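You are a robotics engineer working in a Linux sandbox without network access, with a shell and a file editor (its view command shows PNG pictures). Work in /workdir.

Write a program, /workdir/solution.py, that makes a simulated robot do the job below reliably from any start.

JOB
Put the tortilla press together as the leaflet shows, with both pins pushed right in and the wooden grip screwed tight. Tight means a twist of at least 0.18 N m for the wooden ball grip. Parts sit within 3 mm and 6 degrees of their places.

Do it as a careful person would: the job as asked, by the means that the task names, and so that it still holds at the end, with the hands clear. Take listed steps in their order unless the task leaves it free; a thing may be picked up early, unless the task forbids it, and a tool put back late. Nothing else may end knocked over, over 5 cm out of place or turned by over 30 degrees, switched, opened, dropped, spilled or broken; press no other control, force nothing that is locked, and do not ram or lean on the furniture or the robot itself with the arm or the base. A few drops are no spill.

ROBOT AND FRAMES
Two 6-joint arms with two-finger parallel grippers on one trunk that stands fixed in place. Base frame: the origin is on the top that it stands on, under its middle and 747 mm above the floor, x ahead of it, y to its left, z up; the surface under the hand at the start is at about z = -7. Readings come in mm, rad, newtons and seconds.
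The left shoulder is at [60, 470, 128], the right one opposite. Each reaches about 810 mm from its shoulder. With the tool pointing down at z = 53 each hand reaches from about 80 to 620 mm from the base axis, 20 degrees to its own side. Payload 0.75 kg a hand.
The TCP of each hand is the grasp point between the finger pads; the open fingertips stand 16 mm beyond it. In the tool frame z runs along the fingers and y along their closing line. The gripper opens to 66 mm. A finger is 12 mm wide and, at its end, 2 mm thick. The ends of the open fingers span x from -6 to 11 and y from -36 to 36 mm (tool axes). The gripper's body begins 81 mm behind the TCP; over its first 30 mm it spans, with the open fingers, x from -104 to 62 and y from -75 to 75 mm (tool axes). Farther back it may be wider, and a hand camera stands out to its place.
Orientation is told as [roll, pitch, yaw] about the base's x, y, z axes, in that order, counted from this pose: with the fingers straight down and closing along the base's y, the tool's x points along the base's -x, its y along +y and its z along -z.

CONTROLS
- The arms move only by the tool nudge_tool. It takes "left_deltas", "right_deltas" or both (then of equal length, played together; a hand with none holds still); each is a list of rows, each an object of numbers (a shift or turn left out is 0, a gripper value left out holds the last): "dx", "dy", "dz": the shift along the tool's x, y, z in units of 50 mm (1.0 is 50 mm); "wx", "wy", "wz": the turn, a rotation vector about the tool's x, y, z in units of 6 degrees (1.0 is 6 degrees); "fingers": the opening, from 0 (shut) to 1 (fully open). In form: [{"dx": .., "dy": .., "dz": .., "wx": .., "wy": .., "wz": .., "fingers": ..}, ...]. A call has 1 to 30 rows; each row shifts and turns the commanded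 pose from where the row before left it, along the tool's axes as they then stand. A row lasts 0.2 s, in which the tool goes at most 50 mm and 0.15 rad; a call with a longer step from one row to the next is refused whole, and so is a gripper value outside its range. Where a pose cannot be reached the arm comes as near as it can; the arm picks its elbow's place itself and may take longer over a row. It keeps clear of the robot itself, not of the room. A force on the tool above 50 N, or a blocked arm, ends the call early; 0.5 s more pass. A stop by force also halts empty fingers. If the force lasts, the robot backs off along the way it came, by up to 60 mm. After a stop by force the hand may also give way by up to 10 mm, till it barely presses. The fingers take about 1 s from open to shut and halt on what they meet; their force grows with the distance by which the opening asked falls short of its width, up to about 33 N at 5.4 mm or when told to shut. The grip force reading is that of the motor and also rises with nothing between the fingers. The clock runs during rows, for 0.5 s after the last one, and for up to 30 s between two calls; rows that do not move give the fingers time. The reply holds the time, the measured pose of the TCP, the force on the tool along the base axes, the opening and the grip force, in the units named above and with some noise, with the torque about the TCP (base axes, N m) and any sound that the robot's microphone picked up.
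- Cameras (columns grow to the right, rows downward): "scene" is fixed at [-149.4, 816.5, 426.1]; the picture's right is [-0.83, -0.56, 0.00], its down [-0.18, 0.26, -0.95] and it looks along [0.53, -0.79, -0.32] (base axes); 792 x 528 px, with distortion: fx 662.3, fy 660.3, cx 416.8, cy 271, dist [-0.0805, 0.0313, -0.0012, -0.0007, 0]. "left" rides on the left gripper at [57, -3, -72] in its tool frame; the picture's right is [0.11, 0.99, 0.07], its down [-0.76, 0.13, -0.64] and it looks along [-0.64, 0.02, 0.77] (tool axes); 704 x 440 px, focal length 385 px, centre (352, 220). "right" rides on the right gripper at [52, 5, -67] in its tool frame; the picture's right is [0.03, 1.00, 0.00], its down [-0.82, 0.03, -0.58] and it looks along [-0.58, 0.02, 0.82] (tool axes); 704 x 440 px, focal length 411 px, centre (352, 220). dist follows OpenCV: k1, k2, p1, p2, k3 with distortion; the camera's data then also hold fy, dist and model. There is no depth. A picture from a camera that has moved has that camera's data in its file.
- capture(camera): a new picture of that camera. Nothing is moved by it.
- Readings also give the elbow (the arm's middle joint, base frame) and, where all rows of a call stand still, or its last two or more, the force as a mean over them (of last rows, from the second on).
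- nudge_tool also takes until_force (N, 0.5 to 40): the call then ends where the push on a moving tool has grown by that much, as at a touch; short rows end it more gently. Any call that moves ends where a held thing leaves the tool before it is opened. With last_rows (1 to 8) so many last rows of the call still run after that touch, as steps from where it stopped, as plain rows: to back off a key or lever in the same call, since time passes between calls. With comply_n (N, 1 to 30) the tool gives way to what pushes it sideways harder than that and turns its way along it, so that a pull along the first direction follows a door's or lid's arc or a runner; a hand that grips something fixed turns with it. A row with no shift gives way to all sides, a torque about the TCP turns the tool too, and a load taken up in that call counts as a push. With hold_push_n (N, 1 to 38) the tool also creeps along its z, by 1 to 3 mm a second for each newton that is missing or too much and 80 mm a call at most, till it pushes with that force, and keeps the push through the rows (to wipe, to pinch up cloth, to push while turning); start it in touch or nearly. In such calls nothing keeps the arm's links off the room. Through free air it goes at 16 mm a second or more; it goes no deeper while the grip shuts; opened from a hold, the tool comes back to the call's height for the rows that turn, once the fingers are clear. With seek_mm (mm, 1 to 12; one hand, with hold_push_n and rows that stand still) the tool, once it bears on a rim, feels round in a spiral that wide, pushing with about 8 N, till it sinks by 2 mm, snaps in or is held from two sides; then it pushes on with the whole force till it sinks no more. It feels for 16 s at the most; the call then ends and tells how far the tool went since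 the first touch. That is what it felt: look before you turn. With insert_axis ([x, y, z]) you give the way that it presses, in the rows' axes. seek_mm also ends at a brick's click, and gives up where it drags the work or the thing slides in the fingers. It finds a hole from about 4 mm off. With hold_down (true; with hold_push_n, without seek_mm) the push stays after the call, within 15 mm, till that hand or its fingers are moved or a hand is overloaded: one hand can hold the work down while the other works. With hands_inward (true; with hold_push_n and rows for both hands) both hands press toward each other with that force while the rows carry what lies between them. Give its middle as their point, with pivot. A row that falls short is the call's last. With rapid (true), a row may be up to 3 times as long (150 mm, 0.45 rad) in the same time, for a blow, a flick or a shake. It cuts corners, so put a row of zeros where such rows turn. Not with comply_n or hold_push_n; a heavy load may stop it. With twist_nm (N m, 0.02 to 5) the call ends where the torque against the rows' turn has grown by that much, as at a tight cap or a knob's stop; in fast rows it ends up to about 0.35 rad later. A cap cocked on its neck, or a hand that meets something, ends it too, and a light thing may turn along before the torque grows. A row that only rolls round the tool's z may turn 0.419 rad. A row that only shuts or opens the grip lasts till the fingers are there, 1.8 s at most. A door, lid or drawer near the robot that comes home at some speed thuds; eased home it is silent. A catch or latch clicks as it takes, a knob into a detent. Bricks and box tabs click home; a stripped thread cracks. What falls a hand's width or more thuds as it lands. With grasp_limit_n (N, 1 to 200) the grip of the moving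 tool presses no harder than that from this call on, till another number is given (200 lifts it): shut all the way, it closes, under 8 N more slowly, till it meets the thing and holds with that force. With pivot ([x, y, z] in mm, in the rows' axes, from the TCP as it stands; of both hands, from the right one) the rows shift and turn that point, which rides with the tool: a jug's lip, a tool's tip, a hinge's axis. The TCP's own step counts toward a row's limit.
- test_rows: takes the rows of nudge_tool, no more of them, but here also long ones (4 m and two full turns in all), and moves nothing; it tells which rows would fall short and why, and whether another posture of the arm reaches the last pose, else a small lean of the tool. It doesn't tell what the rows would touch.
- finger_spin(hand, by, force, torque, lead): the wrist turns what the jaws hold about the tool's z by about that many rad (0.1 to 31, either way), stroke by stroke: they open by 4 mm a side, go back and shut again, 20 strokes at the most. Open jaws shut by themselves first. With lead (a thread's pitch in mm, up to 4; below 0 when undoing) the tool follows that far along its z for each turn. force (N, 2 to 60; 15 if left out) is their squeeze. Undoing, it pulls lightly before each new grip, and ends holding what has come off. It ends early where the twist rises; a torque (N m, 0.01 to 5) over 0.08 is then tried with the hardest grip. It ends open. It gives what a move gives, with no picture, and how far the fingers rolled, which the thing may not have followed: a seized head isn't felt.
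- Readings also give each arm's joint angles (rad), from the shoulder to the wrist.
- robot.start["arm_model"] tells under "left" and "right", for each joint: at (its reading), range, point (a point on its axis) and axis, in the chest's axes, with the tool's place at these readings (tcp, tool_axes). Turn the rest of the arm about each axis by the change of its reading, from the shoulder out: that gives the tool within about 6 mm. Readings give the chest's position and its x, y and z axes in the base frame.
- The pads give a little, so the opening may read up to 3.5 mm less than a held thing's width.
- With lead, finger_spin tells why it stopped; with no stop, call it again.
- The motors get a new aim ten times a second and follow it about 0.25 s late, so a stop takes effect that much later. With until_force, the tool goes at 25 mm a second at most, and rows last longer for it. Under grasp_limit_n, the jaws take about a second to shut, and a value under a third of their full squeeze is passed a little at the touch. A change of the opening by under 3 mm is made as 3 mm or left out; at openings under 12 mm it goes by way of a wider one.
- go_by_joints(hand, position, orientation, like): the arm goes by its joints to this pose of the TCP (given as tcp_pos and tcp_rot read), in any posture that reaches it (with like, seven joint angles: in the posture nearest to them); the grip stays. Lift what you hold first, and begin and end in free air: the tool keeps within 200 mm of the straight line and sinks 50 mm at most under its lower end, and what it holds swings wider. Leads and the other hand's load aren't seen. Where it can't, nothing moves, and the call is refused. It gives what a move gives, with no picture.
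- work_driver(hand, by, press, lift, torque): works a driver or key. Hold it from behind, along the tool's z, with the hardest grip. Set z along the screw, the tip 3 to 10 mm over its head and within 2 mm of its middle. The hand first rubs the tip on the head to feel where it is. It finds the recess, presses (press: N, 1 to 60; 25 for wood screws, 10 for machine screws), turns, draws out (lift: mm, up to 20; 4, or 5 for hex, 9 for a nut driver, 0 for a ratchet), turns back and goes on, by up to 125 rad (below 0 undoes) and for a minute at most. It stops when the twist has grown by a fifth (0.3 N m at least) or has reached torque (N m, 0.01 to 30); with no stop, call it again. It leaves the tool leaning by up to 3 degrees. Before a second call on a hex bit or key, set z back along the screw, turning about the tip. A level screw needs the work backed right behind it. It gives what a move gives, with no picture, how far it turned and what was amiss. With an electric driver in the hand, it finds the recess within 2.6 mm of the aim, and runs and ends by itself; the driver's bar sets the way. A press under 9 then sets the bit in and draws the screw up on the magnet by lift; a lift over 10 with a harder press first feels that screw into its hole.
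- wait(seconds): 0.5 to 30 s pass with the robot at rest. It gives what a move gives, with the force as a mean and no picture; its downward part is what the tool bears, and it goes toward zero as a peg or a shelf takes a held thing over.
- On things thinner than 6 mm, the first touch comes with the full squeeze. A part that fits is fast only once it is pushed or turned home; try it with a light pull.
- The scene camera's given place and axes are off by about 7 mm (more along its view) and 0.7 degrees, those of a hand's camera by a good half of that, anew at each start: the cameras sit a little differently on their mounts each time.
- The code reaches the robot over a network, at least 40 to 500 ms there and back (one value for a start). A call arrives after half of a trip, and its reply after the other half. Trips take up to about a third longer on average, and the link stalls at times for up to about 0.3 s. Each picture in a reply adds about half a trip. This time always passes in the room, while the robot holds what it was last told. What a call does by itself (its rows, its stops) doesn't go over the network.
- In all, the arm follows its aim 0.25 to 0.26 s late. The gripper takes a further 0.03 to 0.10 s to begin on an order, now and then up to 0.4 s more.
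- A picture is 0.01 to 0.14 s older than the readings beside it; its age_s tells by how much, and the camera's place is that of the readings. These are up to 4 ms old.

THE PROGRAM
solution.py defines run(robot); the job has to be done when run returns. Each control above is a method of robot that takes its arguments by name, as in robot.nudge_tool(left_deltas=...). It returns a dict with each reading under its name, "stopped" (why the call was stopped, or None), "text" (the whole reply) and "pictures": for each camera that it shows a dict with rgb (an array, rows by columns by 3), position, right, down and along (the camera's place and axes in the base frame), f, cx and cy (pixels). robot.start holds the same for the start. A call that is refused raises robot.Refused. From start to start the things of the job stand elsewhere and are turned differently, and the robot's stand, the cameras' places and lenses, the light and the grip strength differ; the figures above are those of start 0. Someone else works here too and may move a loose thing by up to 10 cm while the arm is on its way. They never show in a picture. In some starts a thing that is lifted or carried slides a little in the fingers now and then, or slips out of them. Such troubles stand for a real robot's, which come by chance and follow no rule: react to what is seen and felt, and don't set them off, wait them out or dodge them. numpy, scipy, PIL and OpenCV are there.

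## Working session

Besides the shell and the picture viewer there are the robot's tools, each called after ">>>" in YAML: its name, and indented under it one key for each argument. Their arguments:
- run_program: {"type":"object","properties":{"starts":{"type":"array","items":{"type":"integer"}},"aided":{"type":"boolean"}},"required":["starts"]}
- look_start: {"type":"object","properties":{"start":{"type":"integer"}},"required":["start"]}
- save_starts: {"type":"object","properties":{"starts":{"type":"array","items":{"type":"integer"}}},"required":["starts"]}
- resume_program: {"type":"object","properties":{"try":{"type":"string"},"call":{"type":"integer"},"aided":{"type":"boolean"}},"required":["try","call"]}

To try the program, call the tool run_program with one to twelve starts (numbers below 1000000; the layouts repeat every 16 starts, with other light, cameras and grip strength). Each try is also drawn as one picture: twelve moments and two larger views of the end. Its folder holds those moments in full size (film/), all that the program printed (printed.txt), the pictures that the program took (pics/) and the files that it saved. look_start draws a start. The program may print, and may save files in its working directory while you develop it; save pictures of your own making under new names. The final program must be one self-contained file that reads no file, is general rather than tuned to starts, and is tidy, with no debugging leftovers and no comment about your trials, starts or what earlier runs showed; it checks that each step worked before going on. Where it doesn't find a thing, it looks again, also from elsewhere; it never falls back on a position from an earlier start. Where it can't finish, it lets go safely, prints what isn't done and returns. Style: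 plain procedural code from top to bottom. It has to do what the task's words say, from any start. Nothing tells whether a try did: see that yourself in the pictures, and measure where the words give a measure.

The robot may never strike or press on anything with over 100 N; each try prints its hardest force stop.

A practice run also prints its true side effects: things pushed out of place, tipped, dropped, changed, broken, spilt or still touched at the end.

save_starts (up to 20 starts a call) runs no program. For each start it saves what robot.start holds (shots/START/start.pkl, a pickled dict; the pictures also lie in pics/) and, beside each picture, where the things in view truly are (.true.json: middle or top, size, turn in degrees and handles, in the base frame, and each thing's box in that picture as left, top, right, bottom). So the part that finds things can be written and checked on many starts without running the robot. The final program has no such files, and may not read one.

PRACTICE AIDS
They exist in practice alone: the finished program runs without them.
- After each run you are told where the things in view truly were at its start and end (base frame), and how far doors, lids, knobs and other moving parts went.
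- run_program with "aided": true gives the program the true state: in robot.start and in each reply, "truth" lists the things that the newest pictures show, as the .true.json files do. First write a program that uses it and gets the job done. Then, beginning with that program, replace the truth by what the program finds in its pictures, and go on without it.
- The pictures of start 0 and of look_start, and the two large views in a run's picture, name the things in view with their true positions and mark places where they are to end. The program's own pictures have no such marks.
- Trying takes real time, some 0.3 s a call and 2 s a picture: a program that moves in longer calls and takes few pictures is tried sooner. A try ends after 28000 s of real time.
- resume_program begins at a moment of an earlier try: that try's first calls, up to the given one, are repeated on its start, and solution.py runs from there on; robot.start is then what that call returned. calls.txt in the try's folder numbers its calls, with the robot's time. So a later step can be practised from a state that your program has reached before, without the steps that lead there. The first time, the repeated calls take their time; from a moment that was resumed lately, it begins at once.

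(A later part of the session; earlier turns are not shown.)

```bash
cd /workdir/dev; cat p5_take.py p6_slide.py
```

```text
# ---------------------------------------------------------------- taking and laying down

def seat(name):
    """The pose that a part has in the finished press."""
    if name == "grip":
        T = where("lever") @ pose(size() * (STUD_TOP * Y + BOSS_TOP * Z))
        return T @ turn(heading((inv(T) @ where(name))[:3, 0]) * Z)
    if name in PINS:
        return where("base") @ pose(size() * (HINGE[name] + (EAR_FACE + PIN_SHOULDER) * X), np.pi * Z)
    return where("base") @ pose(size() * (HINGE[name] - EYE[name]))


def miss(name):
    """Where a part's eye, tip or neck is from its place, in the axes that it has there."""
    point = PIN_TIP if name in PINS else EYE.get(name, ZERO)
    return apply(inv(seat(name)), spot(name, point)) - size() * point


def shaft():
    return size() * (PIN_TIP[0] - PIN_SHOULDER)


def engaged(name, within=7):
    """Whether a pin's tip is in its hinge, or the grip's neck over the stud."""
    if name not in W["est"] or (name == "grip" and "lever" not in W["fitted"]):
        return False
    x, y, z = miss(name).tolist()
    if name in PINS:
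        return bool(2.5 - shaft() < x < 8 and abs(y) < within and np.hypot(y, z) < min(9, x + shaft()))
    return bool(name == "grip" and np.hypot(x, y) < within and -12 < z < 7)


def grasp(point, yaw, pitch):
    """The tool's pose in a part's axes: from above, leaning back by pitch from the heading yaw."""
    return pose(size() * np.array(point), yaw * DEG * Z) @ turn((180 - pitch) * DEG * Y) @ pose(-PAD)


def grasps_for(name, up):
    """How wide a part is where it is taken from its side up, and the grasps, each with its cost."""
    if name in PINS:
        return 17.8, [(abs(pitch - 24) / 15, grasp(-X, 0, pitch)) for pitch in (8, 16, 24, 30)]
    if name == "lever" and up[2] < 0.7:
        lying = pose(BAR_MIDDLE * Z, np.sign(up[0]) * np.pi / 2 * Y)
        return 12.9, [(abs(pitch) / 30, lying @ grasp((0, 135, 1.5), yaw, pitch))
                      for yaw in (90, -90) for pitch in (0, 15, -15)]
    if name in EYE:
        width, point, toward_eye = ((11.2, (0, 6, 16.8), 90) if name == "plate"
                                    else (13.2, (0, 108, -0.5), -90))
        return width, [(abs(pitch) / 30 + (yaw != toward_eye), grasp(point, yaw, pitch))
                       for yaw in (90, -90) for pitch in (0, 15, 30, -15, -30)]
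    if up[2] > 0.7:
        return 31.4, [(0, grasp(21 * Z, yaw, 0) @ pose(1.5 * X)) for yaw in range(0, 360, 20)]
    if up[2] < -0.7:
        return 20.4, [(0, turn(np.pi * X) @ grasp(-5 * Z, yaw, 0)) for yaw in range(0, 360, 20)]
    lying = turn(heading(up) * Z) @ pose(3 * Z, np.pi / 2 * Y)
    return 20.4, [(0, lying @ grasp(ZERO, yaw, 0)) for yaw in (0, 180)]


def strain(hand, tool, width, posts):
    """Near zero for a pose that the arm takes with ease, and the more the tighter it gets."""
    return (30 * max(0, 0.15 - joint_margin(hand, tool, raised(tool, 40)))
            + 0.2 * max(0, 12 - room_for(hand, tool, width))
            + 0.4 * max(0, 3 - gap_to(posts, *arm_balls(hand, tool, width)))
            + 0.02 * abs(joints_for(hand, tool)[5]))


def close_on(name, hand, hold, width, away=Z, gap=7):
    """Closes the fingers on a part that is so wide, coming from the side away. If a finger lands
    on something next to the part, they come again closer to it; a pin rolls aside for them."""
    width *= size()
    for gaps in ((gap, gap), (2.5, 2.5), (-2.5, 9), (9, -2.5))[:4 if name in PINS else 2]:
        travel(hand, pose(45 * away) @ where(name) @ hold)
        loosen(name, 1, 0.01 * Z)
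        if not see(snap(hand), name):
            raise Setback(f"the {name} is no longer where it was")
        fingers(hand, width + sum(gaps))
        goal = where(name) @ hold @ pose((gaps[0] - gaps[1]) / 2 * Y)
        move(hand, pose(18 * away) @ goal, 8)
        for distance in (15, 10, 5, 0):
            settle(hand, pose(distance * away) @ goal, PAD, 2.5 if distance and min(gaps) > 3 else 1.3, 4)
        if (apply(where(hand), PAD) - apply(goal, PAD)) @ away < 4:
            break
        note('blocked', gaps, apply(where(hand), PAD) - apply(goal, PAD), force(hand))
        ease(hand)
    before = inv(where(hand)) @ where(name)
    fingers(hand, 0, grasp_limit_n=200)
    note('closed on', name, round(opening(hand) - width, 1), apply(before @ hold, PAD) - PAD)
    if not -4.5 < opening(hand) - width < 2.5:
        fingers(hand, width + 14)
        if name in EYE and name not in W["fitted"]:
            del W["est"][name]
        raise Setback(f"the fingers have missed the {name}")
    pad, across = apply(before @ hold, PAD), (before @ hold)[:3, 1]
    return pose(pad * [1, 0, 1], np.cross(across, Y)) @ pose(-pad) @ before


def loosen_in_hand(name, shift, swing):
    """Allows for a held part having slid between the pads, and swung about them."""
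    T = inv(W["est"][name]) @ pose(PAD)
    R = T[:3, :3]
    root = (np.block([[R, np.cross(T[:3, 3], R.T).T], [0 * R, R]])
            * [shift, shift / 3, shift, swing / 2, swing, swing / 3])
    W["cov"][SLOT[name], SLOT[name]] += root @ root.T


def note_held(name, hand, in_hand):
    assume(name, in_hand, 0, 0, hand)
    loosen_in_hand(name, 1.5, 0.04)
    W["held"][hand] = name, opening(hand)


def see_held(name, shots):
    """Fits a held part to the pictures, allowing for a bigger slide if a small one won't do."""
    for shift, swing in ((0, 0), (4, 0.15)):
        loosen_in_hand(name, shift, swing)
        if any([see(shot, name) for shot in shots]):
            return True
    return False


def upright(name):
    return name in PINS or name not in W["est"] or bool(where(name)[2, 2] > 0.7)


def taker(name):
    """The hand that picks a part up: its usual one, unless the other is much nearer."""
    if name not in W["est"]:
        return OWNER[name]
    return min(HANDS, key=lambda hand: length(middle(name) - SHOULDER[hand])
               - (hand == OWNER[name]) * (250 if name in PINS else 40))


def worker(name):
    """The hand that fits a part. One that isn't upright is turned by passing it to the other hand."""
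    hand = hand_of(name) or taker(name)
    return hand if upright(name) else OTHER[hand]


def hand_over(name):
    giver, plans = hand_of(name), []
    hand, (width, grasps) = OTHER[giver], grasps_for(name, Z)
    if name != "grip":
        grasps = [(cost + strain(hand, seat(name) @ hold, 30, obstacles(*PARTS)), hold)
                  for cost, hold in grasps]
    for tilt, spin, (cost, hold) in product((45, 90), range(0, 360, 15), grasps):
        T = (pose((290, 0, 250), SIDE[giver] * tilt * DEG * X) @ turn(spin * DEG * Z)
             @ pose(-size() * MIDDLE[name]))
        tools = {giver: tool_for(name, T), hand: T @ hold}
        (a, a_radii), (b, b_radii) = (arm_balls(arm, tool, 40) for arm, tool in tools.items())
        gap = (np.linalg.norm(a[:, None] - b, axis=2) - a_radii[:, None] - b_radii).min()
        plans.append((min(gap, 12) / 8 - cost / 2 + sum(
            8 * min(joint_margin(arm, tool), 0.3) - 0.05 * abs(joints_for(arm, tool)[5])
            for arm, tool in tools.items()), T, hold))
    _, goal, hold = max(plans, key=lambda plan: plan[0])
    move(giver, raised(where(giver), 110), 20)
    travel(name, goal)
    fingers(hand, 66)
    travel(hand, where(name) @ pose(80 * Z) @ hold)
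    loosen_in_hand(name, 1, 0.05)
    see_held(name, [snap(eye) for eye in (giver, hand)])
    in_hand = close_on(name, hand, hold, width, where(name)[:3, 2])
    del W["held"][giver]
    note_held(name, hand, in_hand)
    fingers(giver, opening(giver) + 26)
    move(giver, where(giver) @ pose(-70 * Z), 12)
    park(giver)
    see_held(name, [snap(hand)])
    mark('handed over')


def take(name):
    """Grasps a part so that it can be brought to its place, and lifts it if it lies loose."""
    hand = taker(name)
    locate(name, hand)
    (width, grasps), posts = grasps_for(name, where(name)[2, :3]), obstacles(name)
    ends = [(where(name), posts)] + [(seat(name), posts[:0])] * (name != "grip" and upright(name))
    hold = min(grasps, key=lambda g: g[0] + sum(strain(hand, T @ g[1], width + 14, near)
                                                for T, near in ends))[1]
    W["taken from"] = where(name)
    note_held(name, hand, close_on(name, hand, hold, width))
    if not engaged(name):
        move(hand, raised(where(hand), 30), 10)
    see_held(name, [snap(hand)])
    mark(name + ' held')
    if not upright(name):
        hand_over(name)
    return hand_of(name)


def let_go(hand):
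    """Opens the fingers, if they hold a part, and lifts the hand clear."""
    if hand in W["held"]:
        name, width = W["held"].pop(hand)
        attach(name, None)
        loosen(name, 2, SLANT[name] + 0.03 * Z)
        fingers(hand, width + 14)
    move(hand, raised(where(hand), 45), 12)


def see_again(name, shots, shift, swing):
    """Fits a part of the press anew, which may have shifted and swung round by about that much."""
    loosen(name, shift, swing * Z)
    return any([see(shot, name) for shot in shots])


def watch(name, shift=0.4, swing=0.015, both=False):
    """Measures the held part and the press, with its hand's camera or with both."""
    hand = hand_of(name)
    loosen_in_hand(name, shift, swing)
    shots = [snap(eye) for eye in ((OTHER[hand], hand) if both else (hand,))]
    held, base = see_held(name, shots), see_again("base", shots, (shift, shift, 0), swing / 3)
    if name == "lever":
        see(shots[-1], "plate")
    return held and (see_again("lever", shots, 0.2, swing / 2) if name == "grip" else base)


def look_on(name, hand):
    """Brings the free hand's camera to where it sees the held part meet the press."""
    target = spot("base", TALL_HINGE + STUD_TOP * Y if name == "grip" else HINGE[name] + 5 * Z)
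    ahead = unit(target - SHOULDER[hand])
    if name == "grip":
        aim_camera(hand, target, heading(ahead), 22 * DEG, 240, 55)
    else:
        aim_camera(hand, target, heading(ahead + 0.8 * unit(middle("base") - target)), 42 * DEG, 210)


def bring(name, offset):
    """Carries the held part to that offset from its place, following the press if it has been moved."""
    eye = OTHER[hand_of(name)]
    for _ in range(3):
        travel(name, seat(name) @ offset)
        if name not in PINS:
            look_on(name, eye)
        if watch(name, 2, 0.05, name not in PINS):
            return
        locate("base", eye)
        park(eye)
        if awkwardness(base_state()[None], obstacles(*PARTS), name)[0] > 25:
            break
    raise Setback("the base isn't where it was")


def lower_between_ears(name):
    eye, over = size() * EYE[name], 17.5 * size() + 4.5
    bring(name, pose((over + 12) * Z))
    for _ in range(6):
        move(name, raised(seat(name), over), 6)
        settle(name, raised(seat(name), over), eye, (0.5, 1.2, 1.8))
        settle(name, raised(seat(name), 8), eye, (0.5, 1.2, 3.5), 3)
        watch(name, 0.6, 0.04, True)
        note('between', miss(name))
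        if length(miss(name)[1:]) < 14 and abs(miss(name)[0]) < 3:
            move(name, raised(seat(name), 4), 3)
            settle(name, raised(seat(name), 1.5), eye, (1.5, 0.7, 1.5), 8)
            return
    raise Setback(f"the {name} doesn't go between its ears")


def lies_right(name, shots):
    """Measures the plate or the lever on the base, where it can swing a little to either side."""
    seen = see_again(name, shots, (1 + 2 * (name == "plate"), 1, 0.3), 0.03 + 0.03 * (name == "lever"))
    askew = length(rotation_of(inv(seat(name)) @ where(name)))
    note('lies', name, seen, miss(name), rotation_of(inv(seat(name)) @ where(name)) / DEG)
    return seen and (abs(miss(name)) < (2.5, 2, 2.5)).all() and askew < 5 * DEG


def on_top(name):
    """Whether no later part has been fitted yet."""
    return not W["fitted"] & set(STEPS[STEPS.index(name) + 1:])


def inspect_press(hand):
    """Measures the base, and checks that what lies on it without a pin hasn't shifted."""
    shots = locate("base", hand)
    for name, pin in zip(EYE, PINS):
        if name in W["fitted"] and not lies_right(name, shots) and on_top(name) and not engaged(pin):
            W["fitted"].remove(name)
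            raise Setback(f"the {name} has shifted")


def lay(name):
    hand = take(name)
    lower_between_ears(name)
    let_go(hand)
    shots = [snap(eye) for eye in (OTHER[hand], hand)]
    see_again("base", shots, 0.3, 0.003)
    if not lies_right(name, shots):
        raise Setback(f"the {name} doesn't lie in its place")
    attach(name, "base")
# ---------------------------------------------------------------- making room and reach

# For each step, the point of the base that the hand works at, and how far from its shoulder it may be.
REACH = {"plate": (ZERO, 560), "first pin": (LOW_HINGE + 33 * X, 590), "lever": (ZERO, 560),
         "second pin": (TALL_HINGE + 33 * X, 590), "grip": (TALL_HINGE + STUD_TOP, 547)}
FEET_RADIUS = 85


def base_state():
    T = where("base")
    return np.array([*T[:2, 3], heading(T[:3, 0])])


def in_base_axes(states, points):
    """The points' level coordinates in the axes of a base at each of the states (x, y, yaw)."""
    turned = ((points[:, 0] - states[:, :1] + 1j * (points[:, 1] - states[:, 1:2]))
              * np.exp(-1j * states[:, 2:])) / size()
    return turned.real, turned.imag


def crowding(states, posts):
    """By how many mm a base at each of the states is too near to other parts or the board's edge."""
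    x, y = in_base_axes(states, posts)
    gap = np.minimum(np.hypot(x, y) - 81, np.hypot(x, abs(y) - 92) - 30).min(1, initial=99)
    beyond = abs(apply(inv(W["board"]), states * [1, 1, 0])[:, :2]) + 95 * size() - W["board size"]
    return 2 * ((8 - gap).clip(0) + beyond.clip(0).sum(1))


def awkwardness(states, posts, name):
    """By how many mm reach and room fall short for fitting a part. A pin has to go in along the
    arm's reach, where the arm pushes well and gives way sideways."""
    point, reach = REACH[name]
    shoulder = in_base_axes(states, SHOULDER[worker(name)][None])
    x, y = shoulder[0][:, 0] - point[0], shoulder[1][:, 0] - point[1]
    short = (size() * np.hypot(x, y) - reach).clip(0)
    if name in PINS:
        short += 2 * (abs(np.arctan2(y, x)) / DEG - 12).clip(0)
    if name in ("first pin", "grip"):
        turned = states[:, 2] - heading(W["board"][:3, 0])
        ahead = apply(inv(W["board"]), states * [1, 1, 0])[:, 0] - size() * point[1] * np.sin(turned)
        short += 0.7 * (ahead + 30 - W["board size"][0]).clip(0)
    if name == "first pin":
        x, y = in_base_axes(states, posts[posts[:, 2] > ground() + 12])
        short += np.minimum(45 - abs(x - 68), 28 - abs(y - point[1])).max(1, initial=0)
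    return short


def slide_path(change):
    """The base's states along a steady turn about one point, from where it is now."""
    angles = np.linspace(0, change[2] + 1e-6, 9)
    shifts = complex(*change[:2]) * np.expm1(1j * angles) / np.expm1(1j * angles[-1])
    return base_state() + np.c_[shifts.real, shifts.imag, angles]


def skid(changes, handle):
    """By how many mm each slide strays from how the base would trail after the handle by itself.
    That much the fingers have to force, which twists the handle out of them."""
    angles = changes[:, 2] + 1e-6
    pull = changes @ [1, 1j, 0] * 1j * angles / np.expm1(1j * angles) * np.exp(-1j * base_state()[2])
    return (abs(pull.real + FEET_RADIUS ** 2 * angles / handle[1])
            - 0.25 * np.hypot(abs(pull), FEET_RADIUS * angles)).clip(0)


def drawbacks(states, posts, steps):
    return crowding(states, posts) + sum(weight * awkwardness(states, posts, name)
                                         for weight, name in zip((1.5, 0.5, 0.5, 0.5), steps))


def best_slide(handle, posts, steps):
    changes = np.mgrid[-160:161:10, -200:201:10, -175:180:5].reshape(3, -1).T * [1, 1, DEG]
    effort = 3 * skid(changes, handle) + 0.05 * np.linalg.norm(changes * [1, 1, 80], axis=1)
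    likely = np.argsort(effort + drawbacks(base_state() + changes, posts[:0], steps))[:3000]
    costs = effort[likely] + drawbacks(base_state() + changes[likely], posts, steps)
    paths = [(costs[i], slide_path(changes[likely[i]])) for i in np.argsort(costs)[:600]]
    return min(paths, key=lambda path: path[0] + crowding(path[1][1:], posts).max())[1]


def plan_slide(posts, steps):
    """The part, hand, grasp, width and path for the slide that best suits the steps to come, by a
    free pair of ears or by the pinned lever. None if no slide helps."""
    handles = [("base", 49, HINGE[pin] + Z - X) for pin in PINS if not engaged(pin)]
    handles += [("lever", 13.2, np.array([0, 65, 53]))] * engaged("second pin")
    plans = [(drawbacks(base_state()[None], posts, steps)[0] - 5, None)]
    for name, width, handle in handles:
        states = best_slide(handle, posts, steps)
        path = [pose((x, y, ground()), yaw * Z) for x, y, yaw in states]
        for hand, yaw, pitch in product(HANDS, (90, -90), (0, 20, -20)):
            hold = grasp(handle, yaw, pitch)
            strains = [strain(hand, T @ hold, min(66, width + 20), posts) for T in path]
            flips = abs(np.diff([joints_for(hand, T @ hold)[5] for T in path[:1] + path])) > 2
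            costs = drawbacks(states, posts, steps) + 25 * np.maximum.accumulate(strains + 99 * flips) ** 2
            plans += [(costs[end] + abs(pitch) / 5 + (54 - handle[2]) / 5,
                       (name, hand, hold, width, path[1:end + 1])) for end in range(2, 9)]
    cost, plan = min(plans, key=lambda plan: plan[0])
    note('slide', base_state() / [1, 1, DEG], round(plans[0][0]), plan and (plan[1], round(plan[2][1, 3]), len(plan[4]), plan[4][-1][:2, 3], round(heading(plan[4][-1][:3, 0]) / DEG)), round(cost))
    return plan


def slide_base(name, hand, hold, width, path):
    """Slides the press along the path, by a grasp on the base or on the lever. The lever has to
    take up the play of its hinge first."""
    hinge = inv(where("base")) @ seat(name) if name == "lever" else np.eye(4)
    hold = inv(hinge) @ hold
    aside = apply(inv(where("base")) @ path[-1] @ hinge, hold[:3, 3])[0]
    grasped = hinge @ turn(-np.clip(aside / 60, -0.08, 0.08) * (name == "lever") * Z) @ hold
    park(OTHER[hand])
    close_on(name, hand, hold, width)
    for T in path + path[-1:]:
        guide(hand, T @ grasped, 3 * Z, 8)
        if abs(opening(hand) - size() * width) > 5:
            break
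    ease(hand)
    T = where(hand) @ inv(grasped)
    assume("base", pose((*T[:2, 3], ground()), heading(T[:3, 0]) * Z), (8, 8, 1), SLANT["base"] + 0.08 * Z)
    fingers(hand, size() * width + 20)
    let_go(hand)
    locate("base", hand)
    inspect_press(OTHER[hand])
    note('slid', base_state() / [1, 1, DEG])


def make_room(name):
    """Slides the press over the board until the hands have reach and room to fit this part. Before
    the lever covers the last free ears, the steps after it count too."""
    steps = [step for step in STEPS if step not in W["fitted"]]
    loose = [part for part in steps if not engaged(part)]
    for count in range(5):
        if all(awkwardness(base_state()[None], part_points(loose), step)[0] < 12 + 50 * engaged(name)
               for step in steps[:3 if name == "lever" else 1]):
            return
        for part in EYE:
            if part in loose and not count:
                locate(part, taker(part))
        plan = plan_slide(part_points(loose)[::2], steps[:1] if name == "plate" else steps)
        if not plan:
            return
        slide_base(*plan)


def straighten(name):
    """Swings the pinned plate or lever into line with the base. False if it is in line already."""
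    point = np.array((0, -25, 24) if name == "plate" else (0, 160, 0))
    note('in line', name, apply(inv(seat(name)), spot(name, point))[0])
    if abs(apply(inv(seat(name)), spot(name, point))[0]) < 1.7:
        return False
    hand, hold = min(product(HANDS, [grasp(point, yaw, 0) for yaw in (90, -90)]),
                     key=lambda g: strain(g[0], where(name) @ g[1], 30, obstacles(*PARTS)))
    park(OTHER[hand])
    before = inv(close_on(name, hand, hold, 12.8, gap=16))
    settle(hand, seat(name) @ before, PAD, (4, 0.5, 4), 8)
    ease(hand)
    fingers(hand, 36)
    let_go(hand)
    assume(name, inv(where("base")) @ seat(name), 1, 0.015, "base")
    return True
```

```bash
cd /workdir/dev; cat p7_pins.py p8_grip.py p9_run.py; cat build.py wrap.py nt.sh
```

```text
# ---------------------------------------------------------------- the pins

def pin_pose(name, out, roll=0):
    """A pin on its hinge's axis, that far short of being right in."""
    return seat(name) @ pose(-out * X, roll * DEG * X)


def feed(name, depth, aim):
    """Feeds the held pin's tip along a line to that depth. It never draws back to correct the
    aim, since the joints lose their way when they turn back."""
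    for _ in range(10):
        x, y, z = miss(name) + shaft() * X - aim
        if x > depth or force(hand_of(name)) @ seat(name)[:3, 0] < -15:
            return
        step = 2.5 if not -5 < x < 0 or max(abs(y), abs(z)) < 0.8 else max(0, -z)
        settle(name, pin_pose(name, shaft() - x - step) @ pose(aim), size() * PIN_TIP, (0.5, 0.7, 0.7), 1)


def enter_hinge(name, roll):
    """Aims the held pin's tip at the hole, and a little around it if it meets the rim."""
    bring(name, pose((-shaft() - 20, 0, 3), roll * DEG * X))
    for y, z in ((0, 0.4), (0, 1.3), (0, -0.6), (-0.8, 0.4), (0.8, 0.4), (0, 2.2), (0, 0.4), (0, -1.5)):
        move(name, pin_pose(name, shaft() + 15, roll), 5)
        feed(name, -7.5, (0, y, z))
        watch(name)
        feed(name, 3.5, (0, y, z))
        seen = watch(name, 1.2, 0.04)
        note('entered', miss(name) + shaft() * X)
        if seen and engaged(name, 2.5):
            return
    raise Setback(f"the {name} doesn't find its hole")


def hold_down(name):
    """Presses the plate down with the free hand, as near to the pin's hinge as there is room."""
    hand, plans = OTHER[hand_of(name)], []
    nearer = pose(miss(name)[0] * seat(name)[:3, 0])
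    for (x, y), swing, pitch in product(((-35, 44), (-45, 38), (-52, 14)), range(-50, 51, 10), (35, 42)):
        at = spot("base", (x, y * np.sign(HINGE[name][1]), 30))
        T = (pose(at, (heading(at - SHOULDER[hand]) + swing * DEG) * Z)
             @ turn((180 - pitch) * DEG * Y) @ pose(-FINGERTIP))
        plans.append((min(100 * joint_margin(hand, T), 15) + 0.15 * y - 0.01 * abs(swing)
                      + min(room_for(hand, T, 0), room_for(hand, nearer @ T, 0), 12), T))
    goal = max(plans, key=lambda plan: plan[0])[1]
    note('hold down', apply(inv(where("base")) @ goal, FINGERTIP), round(room_for(hand, nearer @ goal, 0)))
    fingers(hand, 4)
    travel(hand, raised(goal, 15))
    settle(hand, raised(goal, 6), FINGERTIP, 2.5, 4)
    settle(hand, raised(goal, -3), FINGERTIP, (4, 4, 2), 1)
    for push in (18, 32):
        bear(hand, -push * Z)
    note('held', apply(inv(where("base")) @ where(hand), FINGERTIP), force(hand))


def push_home(name, roll):
    """Pushes the pin on until its head meets the ear. If it sits so tight that it takes the press
    along, the other hand holds the press. If it sticks half way, it is drawn out again."""
    hand, helped, stalls = hand_of(name), False, 0
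    yaw = base_state()[2]
    for _ in range(40):
        before = -miss(name)[0]
        step = 5 if before > shaft() - 18 else 8
        guide(name, pin_pose(name, max(before - step, -3), roll), 1.2 * (Y + Z), 3)
        seen = watch(name, 1.5, 0.04)
        out, push = -miss(name)[0], -force(hand) @ seat(name)[:3, 0]
        stalls = stalls + 1 if before - out < 1.2 or not seen else 0
        note('  push', miss(name), round(push), base_state() / [1, 1, DEG])
        if (seen and out < 1.3 and (stalls or before < 0.5)) or push > 36 or stalls > 6 or not engaged(name):
            break
        if not helped and out > 1.3 and (stalls > 1 or abs(wrap(base_state()[2] - yaw)) > 2 * DEG):
            hold_down(name)
            watch(name, 1.5, 0.04)
            helped, stalls = True, 0
    home = engaged(name) and out < 10
    ease(hand)
    if home:
        let_go(hand)
    for _ in range(0 if home else 5):
        if -miss(name)[0] < shaft() + 3:
            move(name, pin_pose(name, 20 - miss(name)[0], roll), 4)
            watch(name, 3, 0.06)
    if helped:
        ease(OTHER[hand])
        let_go(OTHER[hand])
        park(OTHER[hand])
    return home


def check_pin(name):
    """Looks from above whether the pin's head is against the ear."""
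    assume(name, inv(where("base")) @ seat(name), (3, 0.3, 0.3), 0.01, "base")
    hand = taker(name)
    park(OTHER[hand])
    loosen("base", (2, 2, 0), 0.02 * Z)
    for swing in (35, -35):
        target = spot(name, 15 * X)
        shot = look(hand, target, heading(target - SHOULDER[hand]) + swing * DEG, 62 * DEG, 185)
        if see(shot, "base") and see(shot, name):
            note('checked', name, miss(name))
            if -1.6 < miss(name)[0] < 3:
                return
    W["fitted"].discard(name)
    raise Setback(f"the {name} isn't right in")


def set_pin(name):
    hand = take(name)
    roll = min((0, 15, -15, 30, -30), key=lambda roll: abs(roll) / 40 + strain(
        hand, tool_for(name, pin_pose(name, 0, roll)), 17, obstacles(*PARTS)))
    for _ in range(2):
        if not engaged(name):
            enter_hinge(name, roll)
        if push_home(name, roll):
            check_pin(name)
            return
    if not engaged(name) and on_top(name):
        W["fitted"].remove(STEPS[STEPS.index(name) - 1])
    raise Setback(f"the {name} doesn't go through its hinge")
# ---------------------------------------------------------------- the grip

STROKE_END = 2.3  # how far the wrist rolls to either side
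TIGHT = 0.18  # N m


def lower_on_stud():
    hand, top = hand_of("grip"), size() * (STUD_TOP[2] - BOSS_TOP)
    roll = joints_for(hand, tool_for("grip", seat("grip")))[5]
    bring("grip", pose((top + 12) * Z, roll * Z))
    for _ in range(6):
        move("grip", raised(seat("grip"), top + 6), 5)
        settle("grip", raised(seat("grip"), top + 4), ZERO, (1.5, 1.5, 2), 6)
        watch("grip", both=True)
        settle("grip", raised(seat("grip"), top + 2), ZERO, (0.7, 0.7, 1.5))
        for height in (top - 2, top - 5, top - 8):
            settle("grip", raised(seat("grip"), height), ZERO, (0.8, 0.8, 1.2), 2)
        seen = watch("grip", 0.8, 0.04, True)
        note('on stud', miss("grip"), where("grip")[:2, 2] / DEG, W["est"]["grip"][:3, 3])
        if seen and engaged("grip", 3):
            return
    raise Setback("the grip doesn't go on the stud")


def roll_wrist(hand, by, step=0.4, **options):
    count = max(1, int(np.ceil(abs(by) / step)))
    W["aim"][hand] = W["aim"][hand] + by * np.r_[ZERO, Z]
    return nudge(hand, [{"wz": float(by / count / (6 * DEG))}] * count, **options)


def twist(hand):
    """The torque against the wrist as it rolls on a little."""
    torques = []
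    for _ in range(4):
        roll_wrist(hand, 0.035)
        torques.append(-where(hand)[:3, 2] @ W["reply"][hand + "_ft_torque"])
    return np.mean(torques)


def tighten(hand, idle):
    """Squeezes harder by steps until the twist is well over the mark. The pads slip before the
    thread can come to harm."""
    for squeeze in (17, 24, 200, 200):
        fingers(hand, 0, grasp_limit_n=squeeze)
        torque = twist(hand) - idle
        note('twist', squeeze, round(torque, 2), round(idle, 2))
        if torque > 1.6 * TIGHT or (squeeze > 17 and torque < 0.3 * TIGHT):
            break
    return torque


def grip_on_stud(hand):
    """Measures how far down the grip has come, with the fingers open round it."""
    loosen("grip", (0.4, 0.4, 1.5), 0.02)
    loosen("lever", 0.3, (0.003, 0, 0.015))
    loosen("base", (1, 1, 0), 0.01 * Z)
    for eye in (OTHER[hand], hand):
        shot = snap(eye)
        if [see(shot, part) for part in ("base", "lever", "grip")][-1]:
            return engaged("grip")
    return False


def screw_tight():
    """Turns the grip down stroke by stroke, with a light squeeze, and then tightens it."""
    hand, idle, torque = hand_of("grip"), None, 0
    fingers(hand, 0, grasp_limit_n=12)
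    del W["held"][hand]
    attach("grip", "lever")
    for _ in range(14):
        free = roll_wrist(hand, STROKE_END - W["joints"][hand][5], 0.2, twist_nm=0.1)
        if idle is not None and (not free or miss("grip")[2] < 0.5):
            torque = tighten(hand, idle)
        fingers(hand, 52)
        roll_wrist(hand, -STROKE_END - 0.4 - W["joints"][hand][5])
        if not grip_on_stud(hand):
            break
        note('stroke', free, miss("grip"), base_state() / [1, 1, DEG])
        if torque > 1.1 * TIGHT and miss("grip")[2] < 1.8:
            let_go(hand)
            return
        if idle is None:
            roll_wrist(hand, 0.05)
            idle = twist(hand)
        settle(hand, where("grip") @ pose(30 * size() * Z), ZERO, (1, 1, 2), 6)
        fingers(hand, 0, grasp_limit_n=12)
    raise Setback("the grip doesn't screw tight")


def screw_grip():
    take("grip")
    if not engaged("grip"):
        lower_on_stud()
    mark('on stud')
    screw_tight()
# ---------------------------------------------------------------- the job

def set_aside(name):
    """Lays a held part back where it came from, or else on a free spot of the board nearby."""
    hand, posts, origin, plans = hand_of(name), obstacles()[::3], W["taken from"], []
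    edges, places = size() * SHAPES[name]["edges"][::8, :3], [origin]
    for x, y, yaw, rest in product(range(200, 441, 40), range(0, 481, 40), range(4), RESTS[name]):
        T = resting(name, (x, y * SIDE[hand]), yaw * np.pi / 2, *rest[:2])
        places.append(raised(T, ground() - apply(T, edges)[:, 2].min()))
    for T in places:
        points, tool = apply(T, edges), tool_for(name, T)
        beyond = (abs(apply(inv(W["board"]), points)[:, :2]) + 15 - W["board size"]).max()
        plans.append((max(0, 25 - gap_to(posts * [1, 1, 0], points * [1, 1, 0], 0)) + 0.5 * max(0, beyond)
                      + 10 * strain(hand, tool, 45, posts) + 300 * max(0, 0.8 + tool[2, 2])
                      + 0.02 * length(T[:2, 3] - origin[:2, 3]), T))
    goal = min(plans, key=lambda plan: plan[0])[1]
    travel(name, raised(goal, 16))
    for height in (11, 6, 1):
        settle(name, raised(goal, height), size() * MIDDLE[name], 2, 2)


def clear_hands():
    """Eases both arms, puts down what they still hold, and takes them away from the work."""
    for hand, (name, width) in list(W["held"].items()):
        if opening(hand) < 0.45 * width or engaged(name):
            let_go(hand)
    for hand in sorted(HANDS, key=lambda hand: hand in W["held"]):
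        ease(hand)
        if hand in W["held"]:
            set_aside(W["held"][hand][0])
        elif opening(hand) > 8:
            fingers(hand, opening(hand) + 8)
        if where(hand)[2, 3] < ground() + 130:
            let_go(hand)
        park(hand)


def next_step():
    """Does the first step that is still to do. True when none is left and the pins are still in."""
    name = next((name for name in STEPS if name not in W["fitted"]), None)
    if name is None:
        for _ in range(4):
            inspect_press("right")
            if not any(straighten(part) for part in EYE):
                break
        for pin in PINS:
            check_pin(pin)
        return True
    if name not in W["est"]:
        look_around(name, OWNER[name])
    if name == "grip":
        inspect_press(worker(name))
    make_room(name)
    if name in EYE:
        lay(name)
    elif name in PINS:
        set_pin(name)
    else:
        screw_grip()
    W["fitted"].add(name)
    mark(name)
    return False


def run(robot):
    begin(robot)
    done = False
    for attempt in range(ATTEMPTS + 2):
        try:
            if attempt:
                clear_hands()
            if attempt >= ATTEMPTS:
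                break
            if "board" not in W:
                survey()
            elif not done:
                inspect_press(HANDS[attempt % 2])
            mark('base known')
            while not done:
                done = next_step()
            for hand in HANDS:
                park(hand)
            print("The tortilla press is put together.")
            return
        except (Setback, robot.Refused) as trouble:
            print(f"Setback: {trouble}.")
            mark('setback')
    print("Not fitted: " + ", ".join(name for name in STEPS if name not in W["fitted"]) + ".")
# build.py [final | trial.py [run_dir mark]] -> solution.py
import sys,glob,pickle,base64,zlib
s='\n\n'.join(open(f).read() for f in sorted(glob.glob('/workdir/dev/p[0-9]_*.py')))
import re
if sys.argv[1:]==['final']: s=re.sub(r'(?m)^ *(note|mark)\(.*\n','',s)
else:
    s+=open('/workdir/dev/wrap.py').read()
    open('/workdir/dev/lib.py','w').write(s)
    if len(sys.argv)>2:
        m=[d for d in pickle.load(open(glob.glob('/workdir/runs/'+sys.argv[2]+'*')[0]+'/log.pkl','rb')) if d['call']=='mark' and d['tag']==sys.argv[3]][-1]
        s+='\nBLOB=%r\n_N[0]=%d\n'%(base64.b64encode(zlib.compress(pickle.dumps(m['state']))),m['n']);print('resume at call',m['n'])
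    if len(sys.argv)>1: s+=open(sys.argv[1]).read()
open('/workdir/solution.py','w').write(s);compile(s,'s','exec')


# ================================================================ development wrapper
import pickle as _pk, copy as _cp, traceback as _tb, time as _tm, base64 as _b64, zlib as _zl
np.set_printoptions(precision=1, suppress=True, linewidth=200)
_LOG = []
_N = [0]
def _state():
    return _cp.deepcopy({k: v for k, v in W.items() if k not in ("robot", "reply", "shots")})
class _Spy:
    def __init__(s, r): s.r = r; s.start = r.start; s.Refused = r.Refused; s.truth = r.start.get("truth")
    def __getattr__(s, name):
        def call(**kw):
            r = getattr(s.r, name)(**kw); _N[0] += 1
            d = {k: v for k, v in r.items() if k != "pictures"}
            d.update(call=name, kw=kw, n=_N[0])
            if r.get("truth"): s.truth = r["truth"]
            if name == "capture":
                p = dict(r["pictures"][kw["camera"]]); p["rgb"] = cv2.imencode(".jpg", p["rgb"], [cv2.IMWRITE_JPEG_QUALITY, 98, cv2.IMWRITE_JPEG_SAMPLING_FACTOR, cv2.IMWRITE_JPEG_SAMPLING_FACTOR_444])[1]
                d.update(picture=p, state=_state(), reply={k: v for k, v in W["reply"].items() if k != "pictures"}, fits=[])
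            else:
                ex = [l for l in r["text"].split("\n") if not l.startswith(("left_", "right_", "chest", "t:")) and "allow a turn" not in l and "mean" not in l and not l.startswith("stops so far")]
                if ex: note("!", " | ".join(ex)[:300])
            _LOG.append(d); return r
        return call
_snap, _see = snap, see
def snap(hand):
    s = _snap(hand); s["log"] = _LOG[-1]; return s
def see(shot, name, *a, **k):
    if __import__("sys")._getframe(1).f_code.co_name == "try_pose": return _see(shot, name, *a, **k)
    before = _state(); res = []; global fit; f0 = fit
    def f1(*a, **k): res.append(f0(*a, **k)); return res[-1]
    fit = f1
    try: ok = _see(shot, name, *a, **k)
    finally: fit = f0
    shot["log"]["fits"].append(dict(name=name, q=res[-1][0], ok=ok, before=before, est=_cp.deepcopy(res[-1][1]), parent=dict(W["parent"])))
    if not ok: note("not seen", shot["log"]["n"], name, res[-1][0])
    return ok
_TXT = []
def note(*a): _TXT.append("[%d] " % _N[0] + " ".join(("%.2f" % x if isinstance(x, float) else str(x)) for x in a))
def mark(tag):
    _LOG.append(dict(call="mark", tag=tag, n=_N[0], state=_state())); note("==", tag, "t=%.0f" % W["reply"]["t"])
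def restore(robot, blob):
    W.update(_pk.loads(_zl.decompress(_b64.b64decode(blob)))); W["robot"] = robot; W["reply"] = robot.start; W["shots"] = []
_TN = {"base": "tortilla press base", "plate": "press top plate", "lever": "press lever", "grip": "wooden ball grip", "first pin": "hinge pin", "second pin": "hinge pin"}
_TC = {"base": (0, 0, 31.2), "plate": (0, 13.5, 12.3), "lever": (0, 102.7, 3.7), "grip": (0, 0, 17.8), "first pin": (22.4, 0, 0), "second pin": (22.4, 0, 0)}
def truth(name):
    c = [t for t in (W["robot"].truth or []) if t["name"] == _TN[name]]
    if name in W["est"]: c.sort(key=lambda t: length(t["centre"] - spot(name, _TC[name])))
    return c[0] if c else None
def cheat(name):
    c = [t for t in W["robot"].start["truth"] if t["name"] == _TN[name]]
    if not c: return
    t = c[-1 if name == "second pin" else 0]
    T = pose(t["centre"], (t["yaw"] + (180 if name in PINS else 0)) * DEG * Z) @ turn((np.pi if name == "grip" and t["tilt"] > 90 else 0) * X) @ pose(-np.array(_TC[name]) * size())
    flat = name in ("base", "plate")
    assume(name, T, (8, 8, 5), (0.002, 0.002, 0.05) if flat else (0.05, 0.1, 0.05))
def tell(*names):
    for n in names:
        t = truth(n); T = where(n)
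        print("   ", n, "est", spot(n, _TC[n]), "yaw %.1f" % (heading(T[:3, 0]) / DEG), "true", t and (t["centre"], t["yaw"], t["tilt"]))
_run = globals().get("run")
def run(robot):
    spy = _Spy(robot); t0 = _tm.process_time()
    _LOG.append(dict(call="start", n=0, start={k: (v if k != "pictures" else {c: {a: b for a, b in p.items() if a != "rgb"} for c, p in v.items()}) for k, v in robot.start.items()}))
    try: (globals().get("trial") or _run)(spy)
    except Exception: print(_tb.format_exc()[-1500:])
    finally:
        mark("end"); note("cpu %.0f s" % (_tm.process_time() - t0)); open("notes.txt", "w").write("\n".join(_TXT) + "\n"); _pk.dump(_LOG, open("log.pkl", "wb"))
# nt.sh run [from to]
awk -v a=${2:-0} -v b=${3:-99999} '{n=substr($1,2)+0} n>=a && n<=b' /workdir/runs/$1*/notes.txt | sed 's/  */ /g;s/\[ /[/g' | cut -c1-130
```

```bash
cd /workdir/dev; sh nt.sh 033_start35 | head -150
```

```text
[18] located base True [-0.1 0.6 -0.7] [-0. -0. 1.] [0.39, 0.44]
[23] located base True [-2.4 1.2 0. ] [0. -0. 1.] [0.35, 0.36]
[23] == base known t=57
[27] located plate True [7.6 -2.3 -0.6] [-0. -0. 1.] [0.45, 0.58]
[36] closed on plate 0.30 [0.4 -1. 1.3]
[38] == plate held t=82
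[44] not seen 44 base 0.00
[56] not seen 56 base 0.00
[56] between [0.6 0.5 8. ]
[61] lies plate True [-0.3 -0.1 0.8] [0.1 -0.4 0.7]
[61] == plate t=110
[66] located first pin True [2.7 4.4 -2.6] [-0. -0. 1.] [0.26, 0.31]
[78] closed on first pin 0.10 [-0.6 0.6 1.4]
[80] == first pin held t=142
[99] entered [1.6 4. -0.9]
[109] entered [3.8 0.4 1.4]
[111] push [-42.9 -0.2 -1.5] 12 [298.2 18.4 -122. ]
[113] push [-42.4 -0.3 -1.5] 11 [299.2 19.8 -121. ]
[113] hold down [-37.1 46.6 31.8] 20
[118] held [-35.2 45.3 33.4] [1.8 -4.3 28.1]
[121] push [-39.9 -0.1 -1.2] 14 [299.1 19.6 -120.8]
[123] push [-35.5 -0.2 -0.9] 14 [299.3 19.6 -120.8]
[125] push [-34.4 -0.3 -1.8] 21 [299.1 19.6 -120.6]
[127] push [-34.4 -0.4 -1.8] 24 [299.8 19.7 -120.2]
[129] push [-34.2 -0.5 -2.3] 26 [301.3 19.2 -118.8]
[131] push [-34.2 -0.6 -2. ] 24 [303.8 18.4 -117. ]
[133] push [-34. -0.8 -2.4] 24 [306.3 16.9 -114.5]
[135] push [-34.4 -0.7 -2. ] 26 [308.2 16.7 -113.2]
[137] push [-34.4 -0.9 -2. ] 27 [309.8 16. -111.6]
[160] entered [4. 0.2 -1. ]
[162] push [-42.1 0. -2.3] 11 [310.2 16. -111.4]
[164] push [-41.3 -0.2 -1.9] -1 [311.8 17.9 -110.2]
[166] push [-41.4 -0.1 -1.4] 12 [312.2 18.5 -109.5]
[166] hold down [-37.1 46.6 31.8] 22
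[172] held [-37. 46.4 34.2] [1.5 -1.7 29.3]
[175] push [-37.6 -0.4 -1.8] 15 [312.1 18.4 -109.4]
[177] push [-36. -0.4 -2. ] 14 [312.1 18.5 -109.4]
[179] push [-34.5 -0.3 -1.7] 25 [312.4 18.4 -109.2]
[181] push [-34.6 -0.4 -1.5] 26 [313.5 18.8 -108.5]
[183] push [-34.5 -1.1 -2.6] 23 [315.9 18.1 -106.1]
[185] push [-34.7 -0.5 -1.8] 27 [316.6 18.1 -105.6]
[187] push [-34.8 -0.7 -1.7] 27 [318. 18.2 -104.6]
[189] push [-34.6 -1. -2.1] 19 [320.4 17.5 -102.1]
[191] push [-34.6 -0.8 -2.3] 27 [321.7 17.2 -100.8]
[193] push [-34.4 -0.8 -1.1] 25 [324.1 16.5 -98.5]
[199] == setback t=279
[215] located base True [-0. 1.1 -0.1] [-0. -0. 1.] [0.32, 0.27]
[215] == base known t=308
[221] located plate True [-1.9 -1.5 -0.8] [-0. 0. 1.] [0.42, 0.35]
[230] closed on plate 0.60 [-0.5 0.2 -1.1]
[232] == plate held t=338
[238] not seen 238 base 0.00
[245] not seen 245 base 0.00
[245] between [-0.4 -0.4 8. ]
[252] lies plate True [-0.2 -0.2 1. ] [0. -0.2 0. ]
[252] == plate t=360
[261] located lever True [0.6 -5.1 2.1] [-0. 0. 1.] [0.49, 0.5, 0.41, 0.48]
[261] slide [325.6 17.6 -98.4] 104 ('left', -101, 8, array([275.6, 47.6]), -113) 9
[272] closed on base 1.40 [0.3 -0.5 -1. ]
[288] located base True [0.8 2. -0.2] [0. 0. 1.] [0.32, 0.27]
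[293] located base True [-0. -0.1 0.1] [-0. 0. 1.] [0.37, 0.4]
[293] lies plate True [1. 0.6 0.9] [0.1 -0.1 -0.8]
[293] slid [274.4 50.4 -113.2]
[297] located first pin True [-1.1 2.2 -2. ] [0. 0. 1.] [0.27, 0.31]
[306] closed on first pin -1.40 [0.9 -1. 1.1]
[308] == first pin held t=471
[325] entered [4.4 0.1 0.5]
[327] push [-43.4 -0. -0.3] 12 [274. 50.7 -112.7]
[329] push [-42.4 -0.1 0.2] 12 [274.9 51.8 -111.3]
[329] hold down [-37.2 46.8 31.9] 13
[335] held [-36.5 44.7 34.5] [-1.9 -2.7 30.8]
[338] push [-39.8 0.2 0. ] 14 [275.2 52.3 -111.3]
[340] push [-36. -0. 0.7] 15 [275.5 52.3 -111.3]
[342] push [-31.6 0.2 0.8] 16 [275.3 52. -111.3]
[344] push [-25.8 0.2 0.2] 16 [275.2 52.2 -111.3]
[346] push [-17.6 0.2 -0.2] 15 [275.1 51.9 -111.2]
[348] push [-9.2 -0.1 0.2] 16 [275. 52.1 -111.1]
[350] push [-5. -0.1 -0.2] 23 [275.2 52. -111.1]
[352] push [0.6 -0.5 -0.9] 25 [275.4 51.9 -111.1]
[354] push [0.6 -1.1 -1.1] 29 [275.8 52. -110.6]
[363] checked first pin [-0.6 -0.3 0.4]
[363] == first pin t=539
[371] located lever True [-1.8 1.2 0.5] [-0. 0. 1.] [0.47, 0.5, 0.42, 0.49]
[381] closed on lever 0.90 [-0.9 -0.1 -0.5]
[383] == lever held t=581
[389] not seen 389 base 0.00
[407] not seen 407 base 0.00
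[407] between [-1.6 2. 7.7]
[420] lies lever True [-0.9 -2.2 1.1] [-0.3 -1.2 -0.6]
[420] == setback t=623
[432] located base True [0.2 0.5 -0. ] [-0. -0. 1.] [0.29, 0.26]
[432] lies plate True [-0.5 0.2 0.7] [0.2 -0. 0.5]
[432] == base known t=650
[440] located lever True [-0.7 -1.5 0. ] [0. -0. 1.] [0.4, 0.3, 0.34, 0.25]
[451] closed on lever 1.00 [-0.2 -0.3 0.9]
[453] == lever held t=694
[459] not seen 459 base 0.00
[466] between [-0.7 0.2 7.3]
[472] lies lever True [-0.5 -0.2 -0. ] [-0.1 -0. -0.3]
[472] == lever t=716
[478] located second pin True [-4.2 3.9 1.3] [0. -0. 1.] [0.25, 0.3]
[487] closed on second pin -1.40 [0.2 -0.7 1.3]
[489] == second pin held t=748
[504] entered [4.2 0.1 1. ]
[506] push [-43.1 0.1 1. ] 12 [272.9 52.8 -110.3]
[508] push [-39.1 -0. 1. ] 12 [273. 53.7 -110.5]
[510] push [-38.2 -0.1 0.9] 13 [273.2 55.8 -111.9]
[510] hold down [-37.2 -46.8 31.9] 15
[516] held [-34.8 -48.6 33.1] [-0.8 0. 31.4]
[519] push [-35.4 0. 0.7] 13 [273.3 55.7 -112.1]
[521] push [-30.1 0. 1. ] 14 [273.1 55.9 -112.1]
[523] push [-25.4 0.1 1.1] 13 [273.3 56.2 -112.2]
[525] push [-19. 0.5 1.4] 14 [273.6 56.5 -112.2]
[527] push [-12. 0.9 1.6] 16 [274. 57.2 -111.8]
[529] push [-4.1 0.4 2.7] 15 [273.9 57.1 -111.8]
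[531] push [-0.7 0.2 0.8] 23 [273.7 56.8 -112. ]
[533] push [-0.7 0.3 1.8] 28 [273.5 57.6 -112.5]
[543] checked second pin [-0.3 -0.3 -0.1]
[543] == second pin t=816
[549] located base True [0.3 -0.7 -0. ] [-0. -0. 1.] [0.31, 0.2]
[549] lies plate True [-0.7 -0. 0.8] [0.2 -0. 1.7]
[549] lies lever True [-0.6 -0.2 0.2] [-0.1 -0.9 -3.6]
[553] located grip True [4. -8.8 1.6] [0. 0. 1.] [0.41, 0.38]
[562] closed on grip -1.40 [-0.4 -0.4 0.3]
[564] == grip held t=856
[594] on stud [-0.5 -0.2 4.1] [0.4 -0.3] [-0.5 0. 32.2]
[594] == on stud t=889
[599] stroke True [-0.3 -0.4 3.6] [273.7 56.6 -112.7]
[610] stroke True [-0.3 -0.3 2.6] [273.7 56.5 -112.8]
[619] not seen 619 base 0.17
[619] stroke True [-0.3 -0.3 1.8] [274. 56.5 -112.8]
[626] stroke True [-0.1 -0.6 0.8] [273.7 56.4 -112.9]
[630] ! stopped in row 22 (left hand): the torque grew by the amount asked; the commanded pose is now the measured one
[635] twist 17 0.17 0.06
[640] twist 24 0.23 0.06
[645] twist 200 0.96 0.06
[648] not seen 648 base 0.17
[648] stroke False [-0.4 -1. -0.3] [273.4 56.3 -113.1]
[649] == grip t=995
[654] located base True [0.1 0.3 -0. ] [-0. -0. 1.] [0.26, 0.35]
[654] lies plate True [-0.6 0.2 1. ] [0.2 -0. 1.9]
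[654] lies lever True [-0.5 -0.1 -0.6] [0.1 1.5 -4.6]
[654] in line plate 3.77
[667] closed on plate 0.40 [0.6 2.7 -2.2]
[678] located base True [-0.9 0.4 0. ] [-0. -0. 1.] [0.32, 0.29]
[678] lies plate True [-0.7 0.1 0.6] [-0. -0.2 0. ]
[678] lies lever True [0.3 -0.1 -0.5] [0.3 1.2 0.3]
[678] in line plate -0.72
[678] in line lever -0.64
[680] checked first pin [-0.4 0.1 0.5]
```

>>> run_program:
  starts: [45,46,47]
  aided: true

```text
start 45: the program ran to its end; ended at 1621 s after 961 calls; force stops 0; side effects: none; picture: runs/034_start45/film.png
truly, at the start (base frame, mm): tortilla press base middle [325.0, 74.0, 34.0], turned -82.0 degrees; press top plate middle [335.0, 297.0, 15.0], turned -128.0 degrees; hinge pin middle [323.0, -256.0, 12.0], turned 20.0 degrees; press lever middle [344.0, -106.0, 22.0], turned 85.0 degrees; hinge pin middle [412.0, -283.0, 12.0], turned 66.0 degrees; wooden ball grip middle [393.0, 427.0, 21.0], turned 179.0 degrees; green drying board middle [338.0, 58.0, 6.0], turned -91.0 degrees; tortilla press leaflet middle [609.0, 56.0, 126.0], turned -90.0 degrees
truly, at the end (base frame, mm): tortilla press base middle [318.0, 62.0, 34.0], turned -86.0 degrees; press top plate middle [331.0, 64.0, 35.0], turned -86.0 degrees; hinge pin middle [223.0, 44.0, 56.0], turned -86.0 degrees; press lever middle [324.0, 62.0, 60.0], turned -86.0 degrees; hinge pin middle [415.0, 58.0, 32.0], turned -86.0 degrees; wooden ball grip middle [422.0, 70.0, 79.0], turned -169.0 degrees; green drying board middle [363.0, 55.0, 6.0], turned -88.0 degrees
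Setback: the second pin doesn't go through its hinge.
Setback: the lever doesn't lie in its place.
The tortilla press is put together.

start 46: the program ran to its end; ended at 815 s after 537 calls; force stops 0; side effects: none; picture: runs/034_start46/film.png
truly, at the start (base frame, mm): tortilla press base middle [316.0, -7.0, 34.0], turned -104.0 degrees; press top plate middle [406.0, 203.0, 14.0], turned 43.0 degrees; hinge pin middle [298.0, -248.0, 10.0], turned 18.0 degrees; press lever middle [348.0, -127.0, 21.0], turned -97.0 degrees; hinge pin middle [372.0, -312.0, 10.0], turned 133.0 degrees; wooden ball grip middle [460.0, 477.0, 8.0], turned 167.0 degrees
truly, at the end (base frame, mm): tortilla press base middle [291.0, -7.0, 34.0], turned -104.0 degrees; press top plate middle [305.0, -11.0, 35.0], turned -103.0 degrees; hinge pin middle [189.0, 7.0, 58.0], turned -105.0 degrees; press lever middle [296.0, -9.0, 61.0], turned -104.0 degrees; hinge pin middle [388.0, -42.0, 31.0], turned -104.0 degrees; wooden ball grip middle [397.0, -35.0, 82.0], turned 85.0 degrees; green drying board middle [331.0, 40.0, 4.0], turned -95.0 degrees
The tortilla press is put together.

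start 47: the program ran to its end; ended at 808 s after 457 calls; force stops 0; side effects: none; picture: runs/034_start47/film.png
truly, at the start (base frame, mm): tortilla press base middle [248.0, -79.0, 34.0], turned -61.0 degrees; press top plate middle [242.0, 160.0, 15.0], turned 116.0 degrees; hinge pin middle [335.0, -366.0, 12.0], turned -136.0 degrees; press lever middle [289.0, -224.0, 20.0], turned -90.0 degrees; hinge pin middle [420.0, -307.0, 12.0], turned -25.0 degrees; wooden ball grip middle [281.0, 283.0, 21.0], turned -65.0 degrees; window sash middle [653.0, 548.0, 569.0], turned to 0.0 degrees (shut 0.0, open 80.0); green drying board middle [272.0, -77.0, 6.0], turned -80.0 degrees; tortilla press leaflet middle [539.0, -40.0, 127.0], turned -79.0 degrees
truly, at the end (base frame, mm): tortilla press base middle [213.0, 4.0, 34.0], turned -102.0 degrees; press top plate middle [226.0, 1.0, 34.0], turned -102.0 degrees; hinge pin middle [119.0, 13.0, 55.0], turned -102.0 degrees; press lever middle [218.0, 3.0, 58.0], turned -101.0 degrees; hinge pin middle [303.0, -26.0, 31.0], turned -102.0 degrees; wooden ball grip middle [311.0, -16.0, 77.0], turned -140.0 degrees; green drying board middle [276.0, -72.0, 6.0], turned -80.0 degrees; tortilla press leaflet middle [539.0, -40.0, 127.0], turned -79.0 degrees
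truly, parts that move: window sash turns from 0 (shut) to 80 (open) degrees: 0 at the start, 0 to 0 on the way, 0 at the end
The tortilla press is put together.
```

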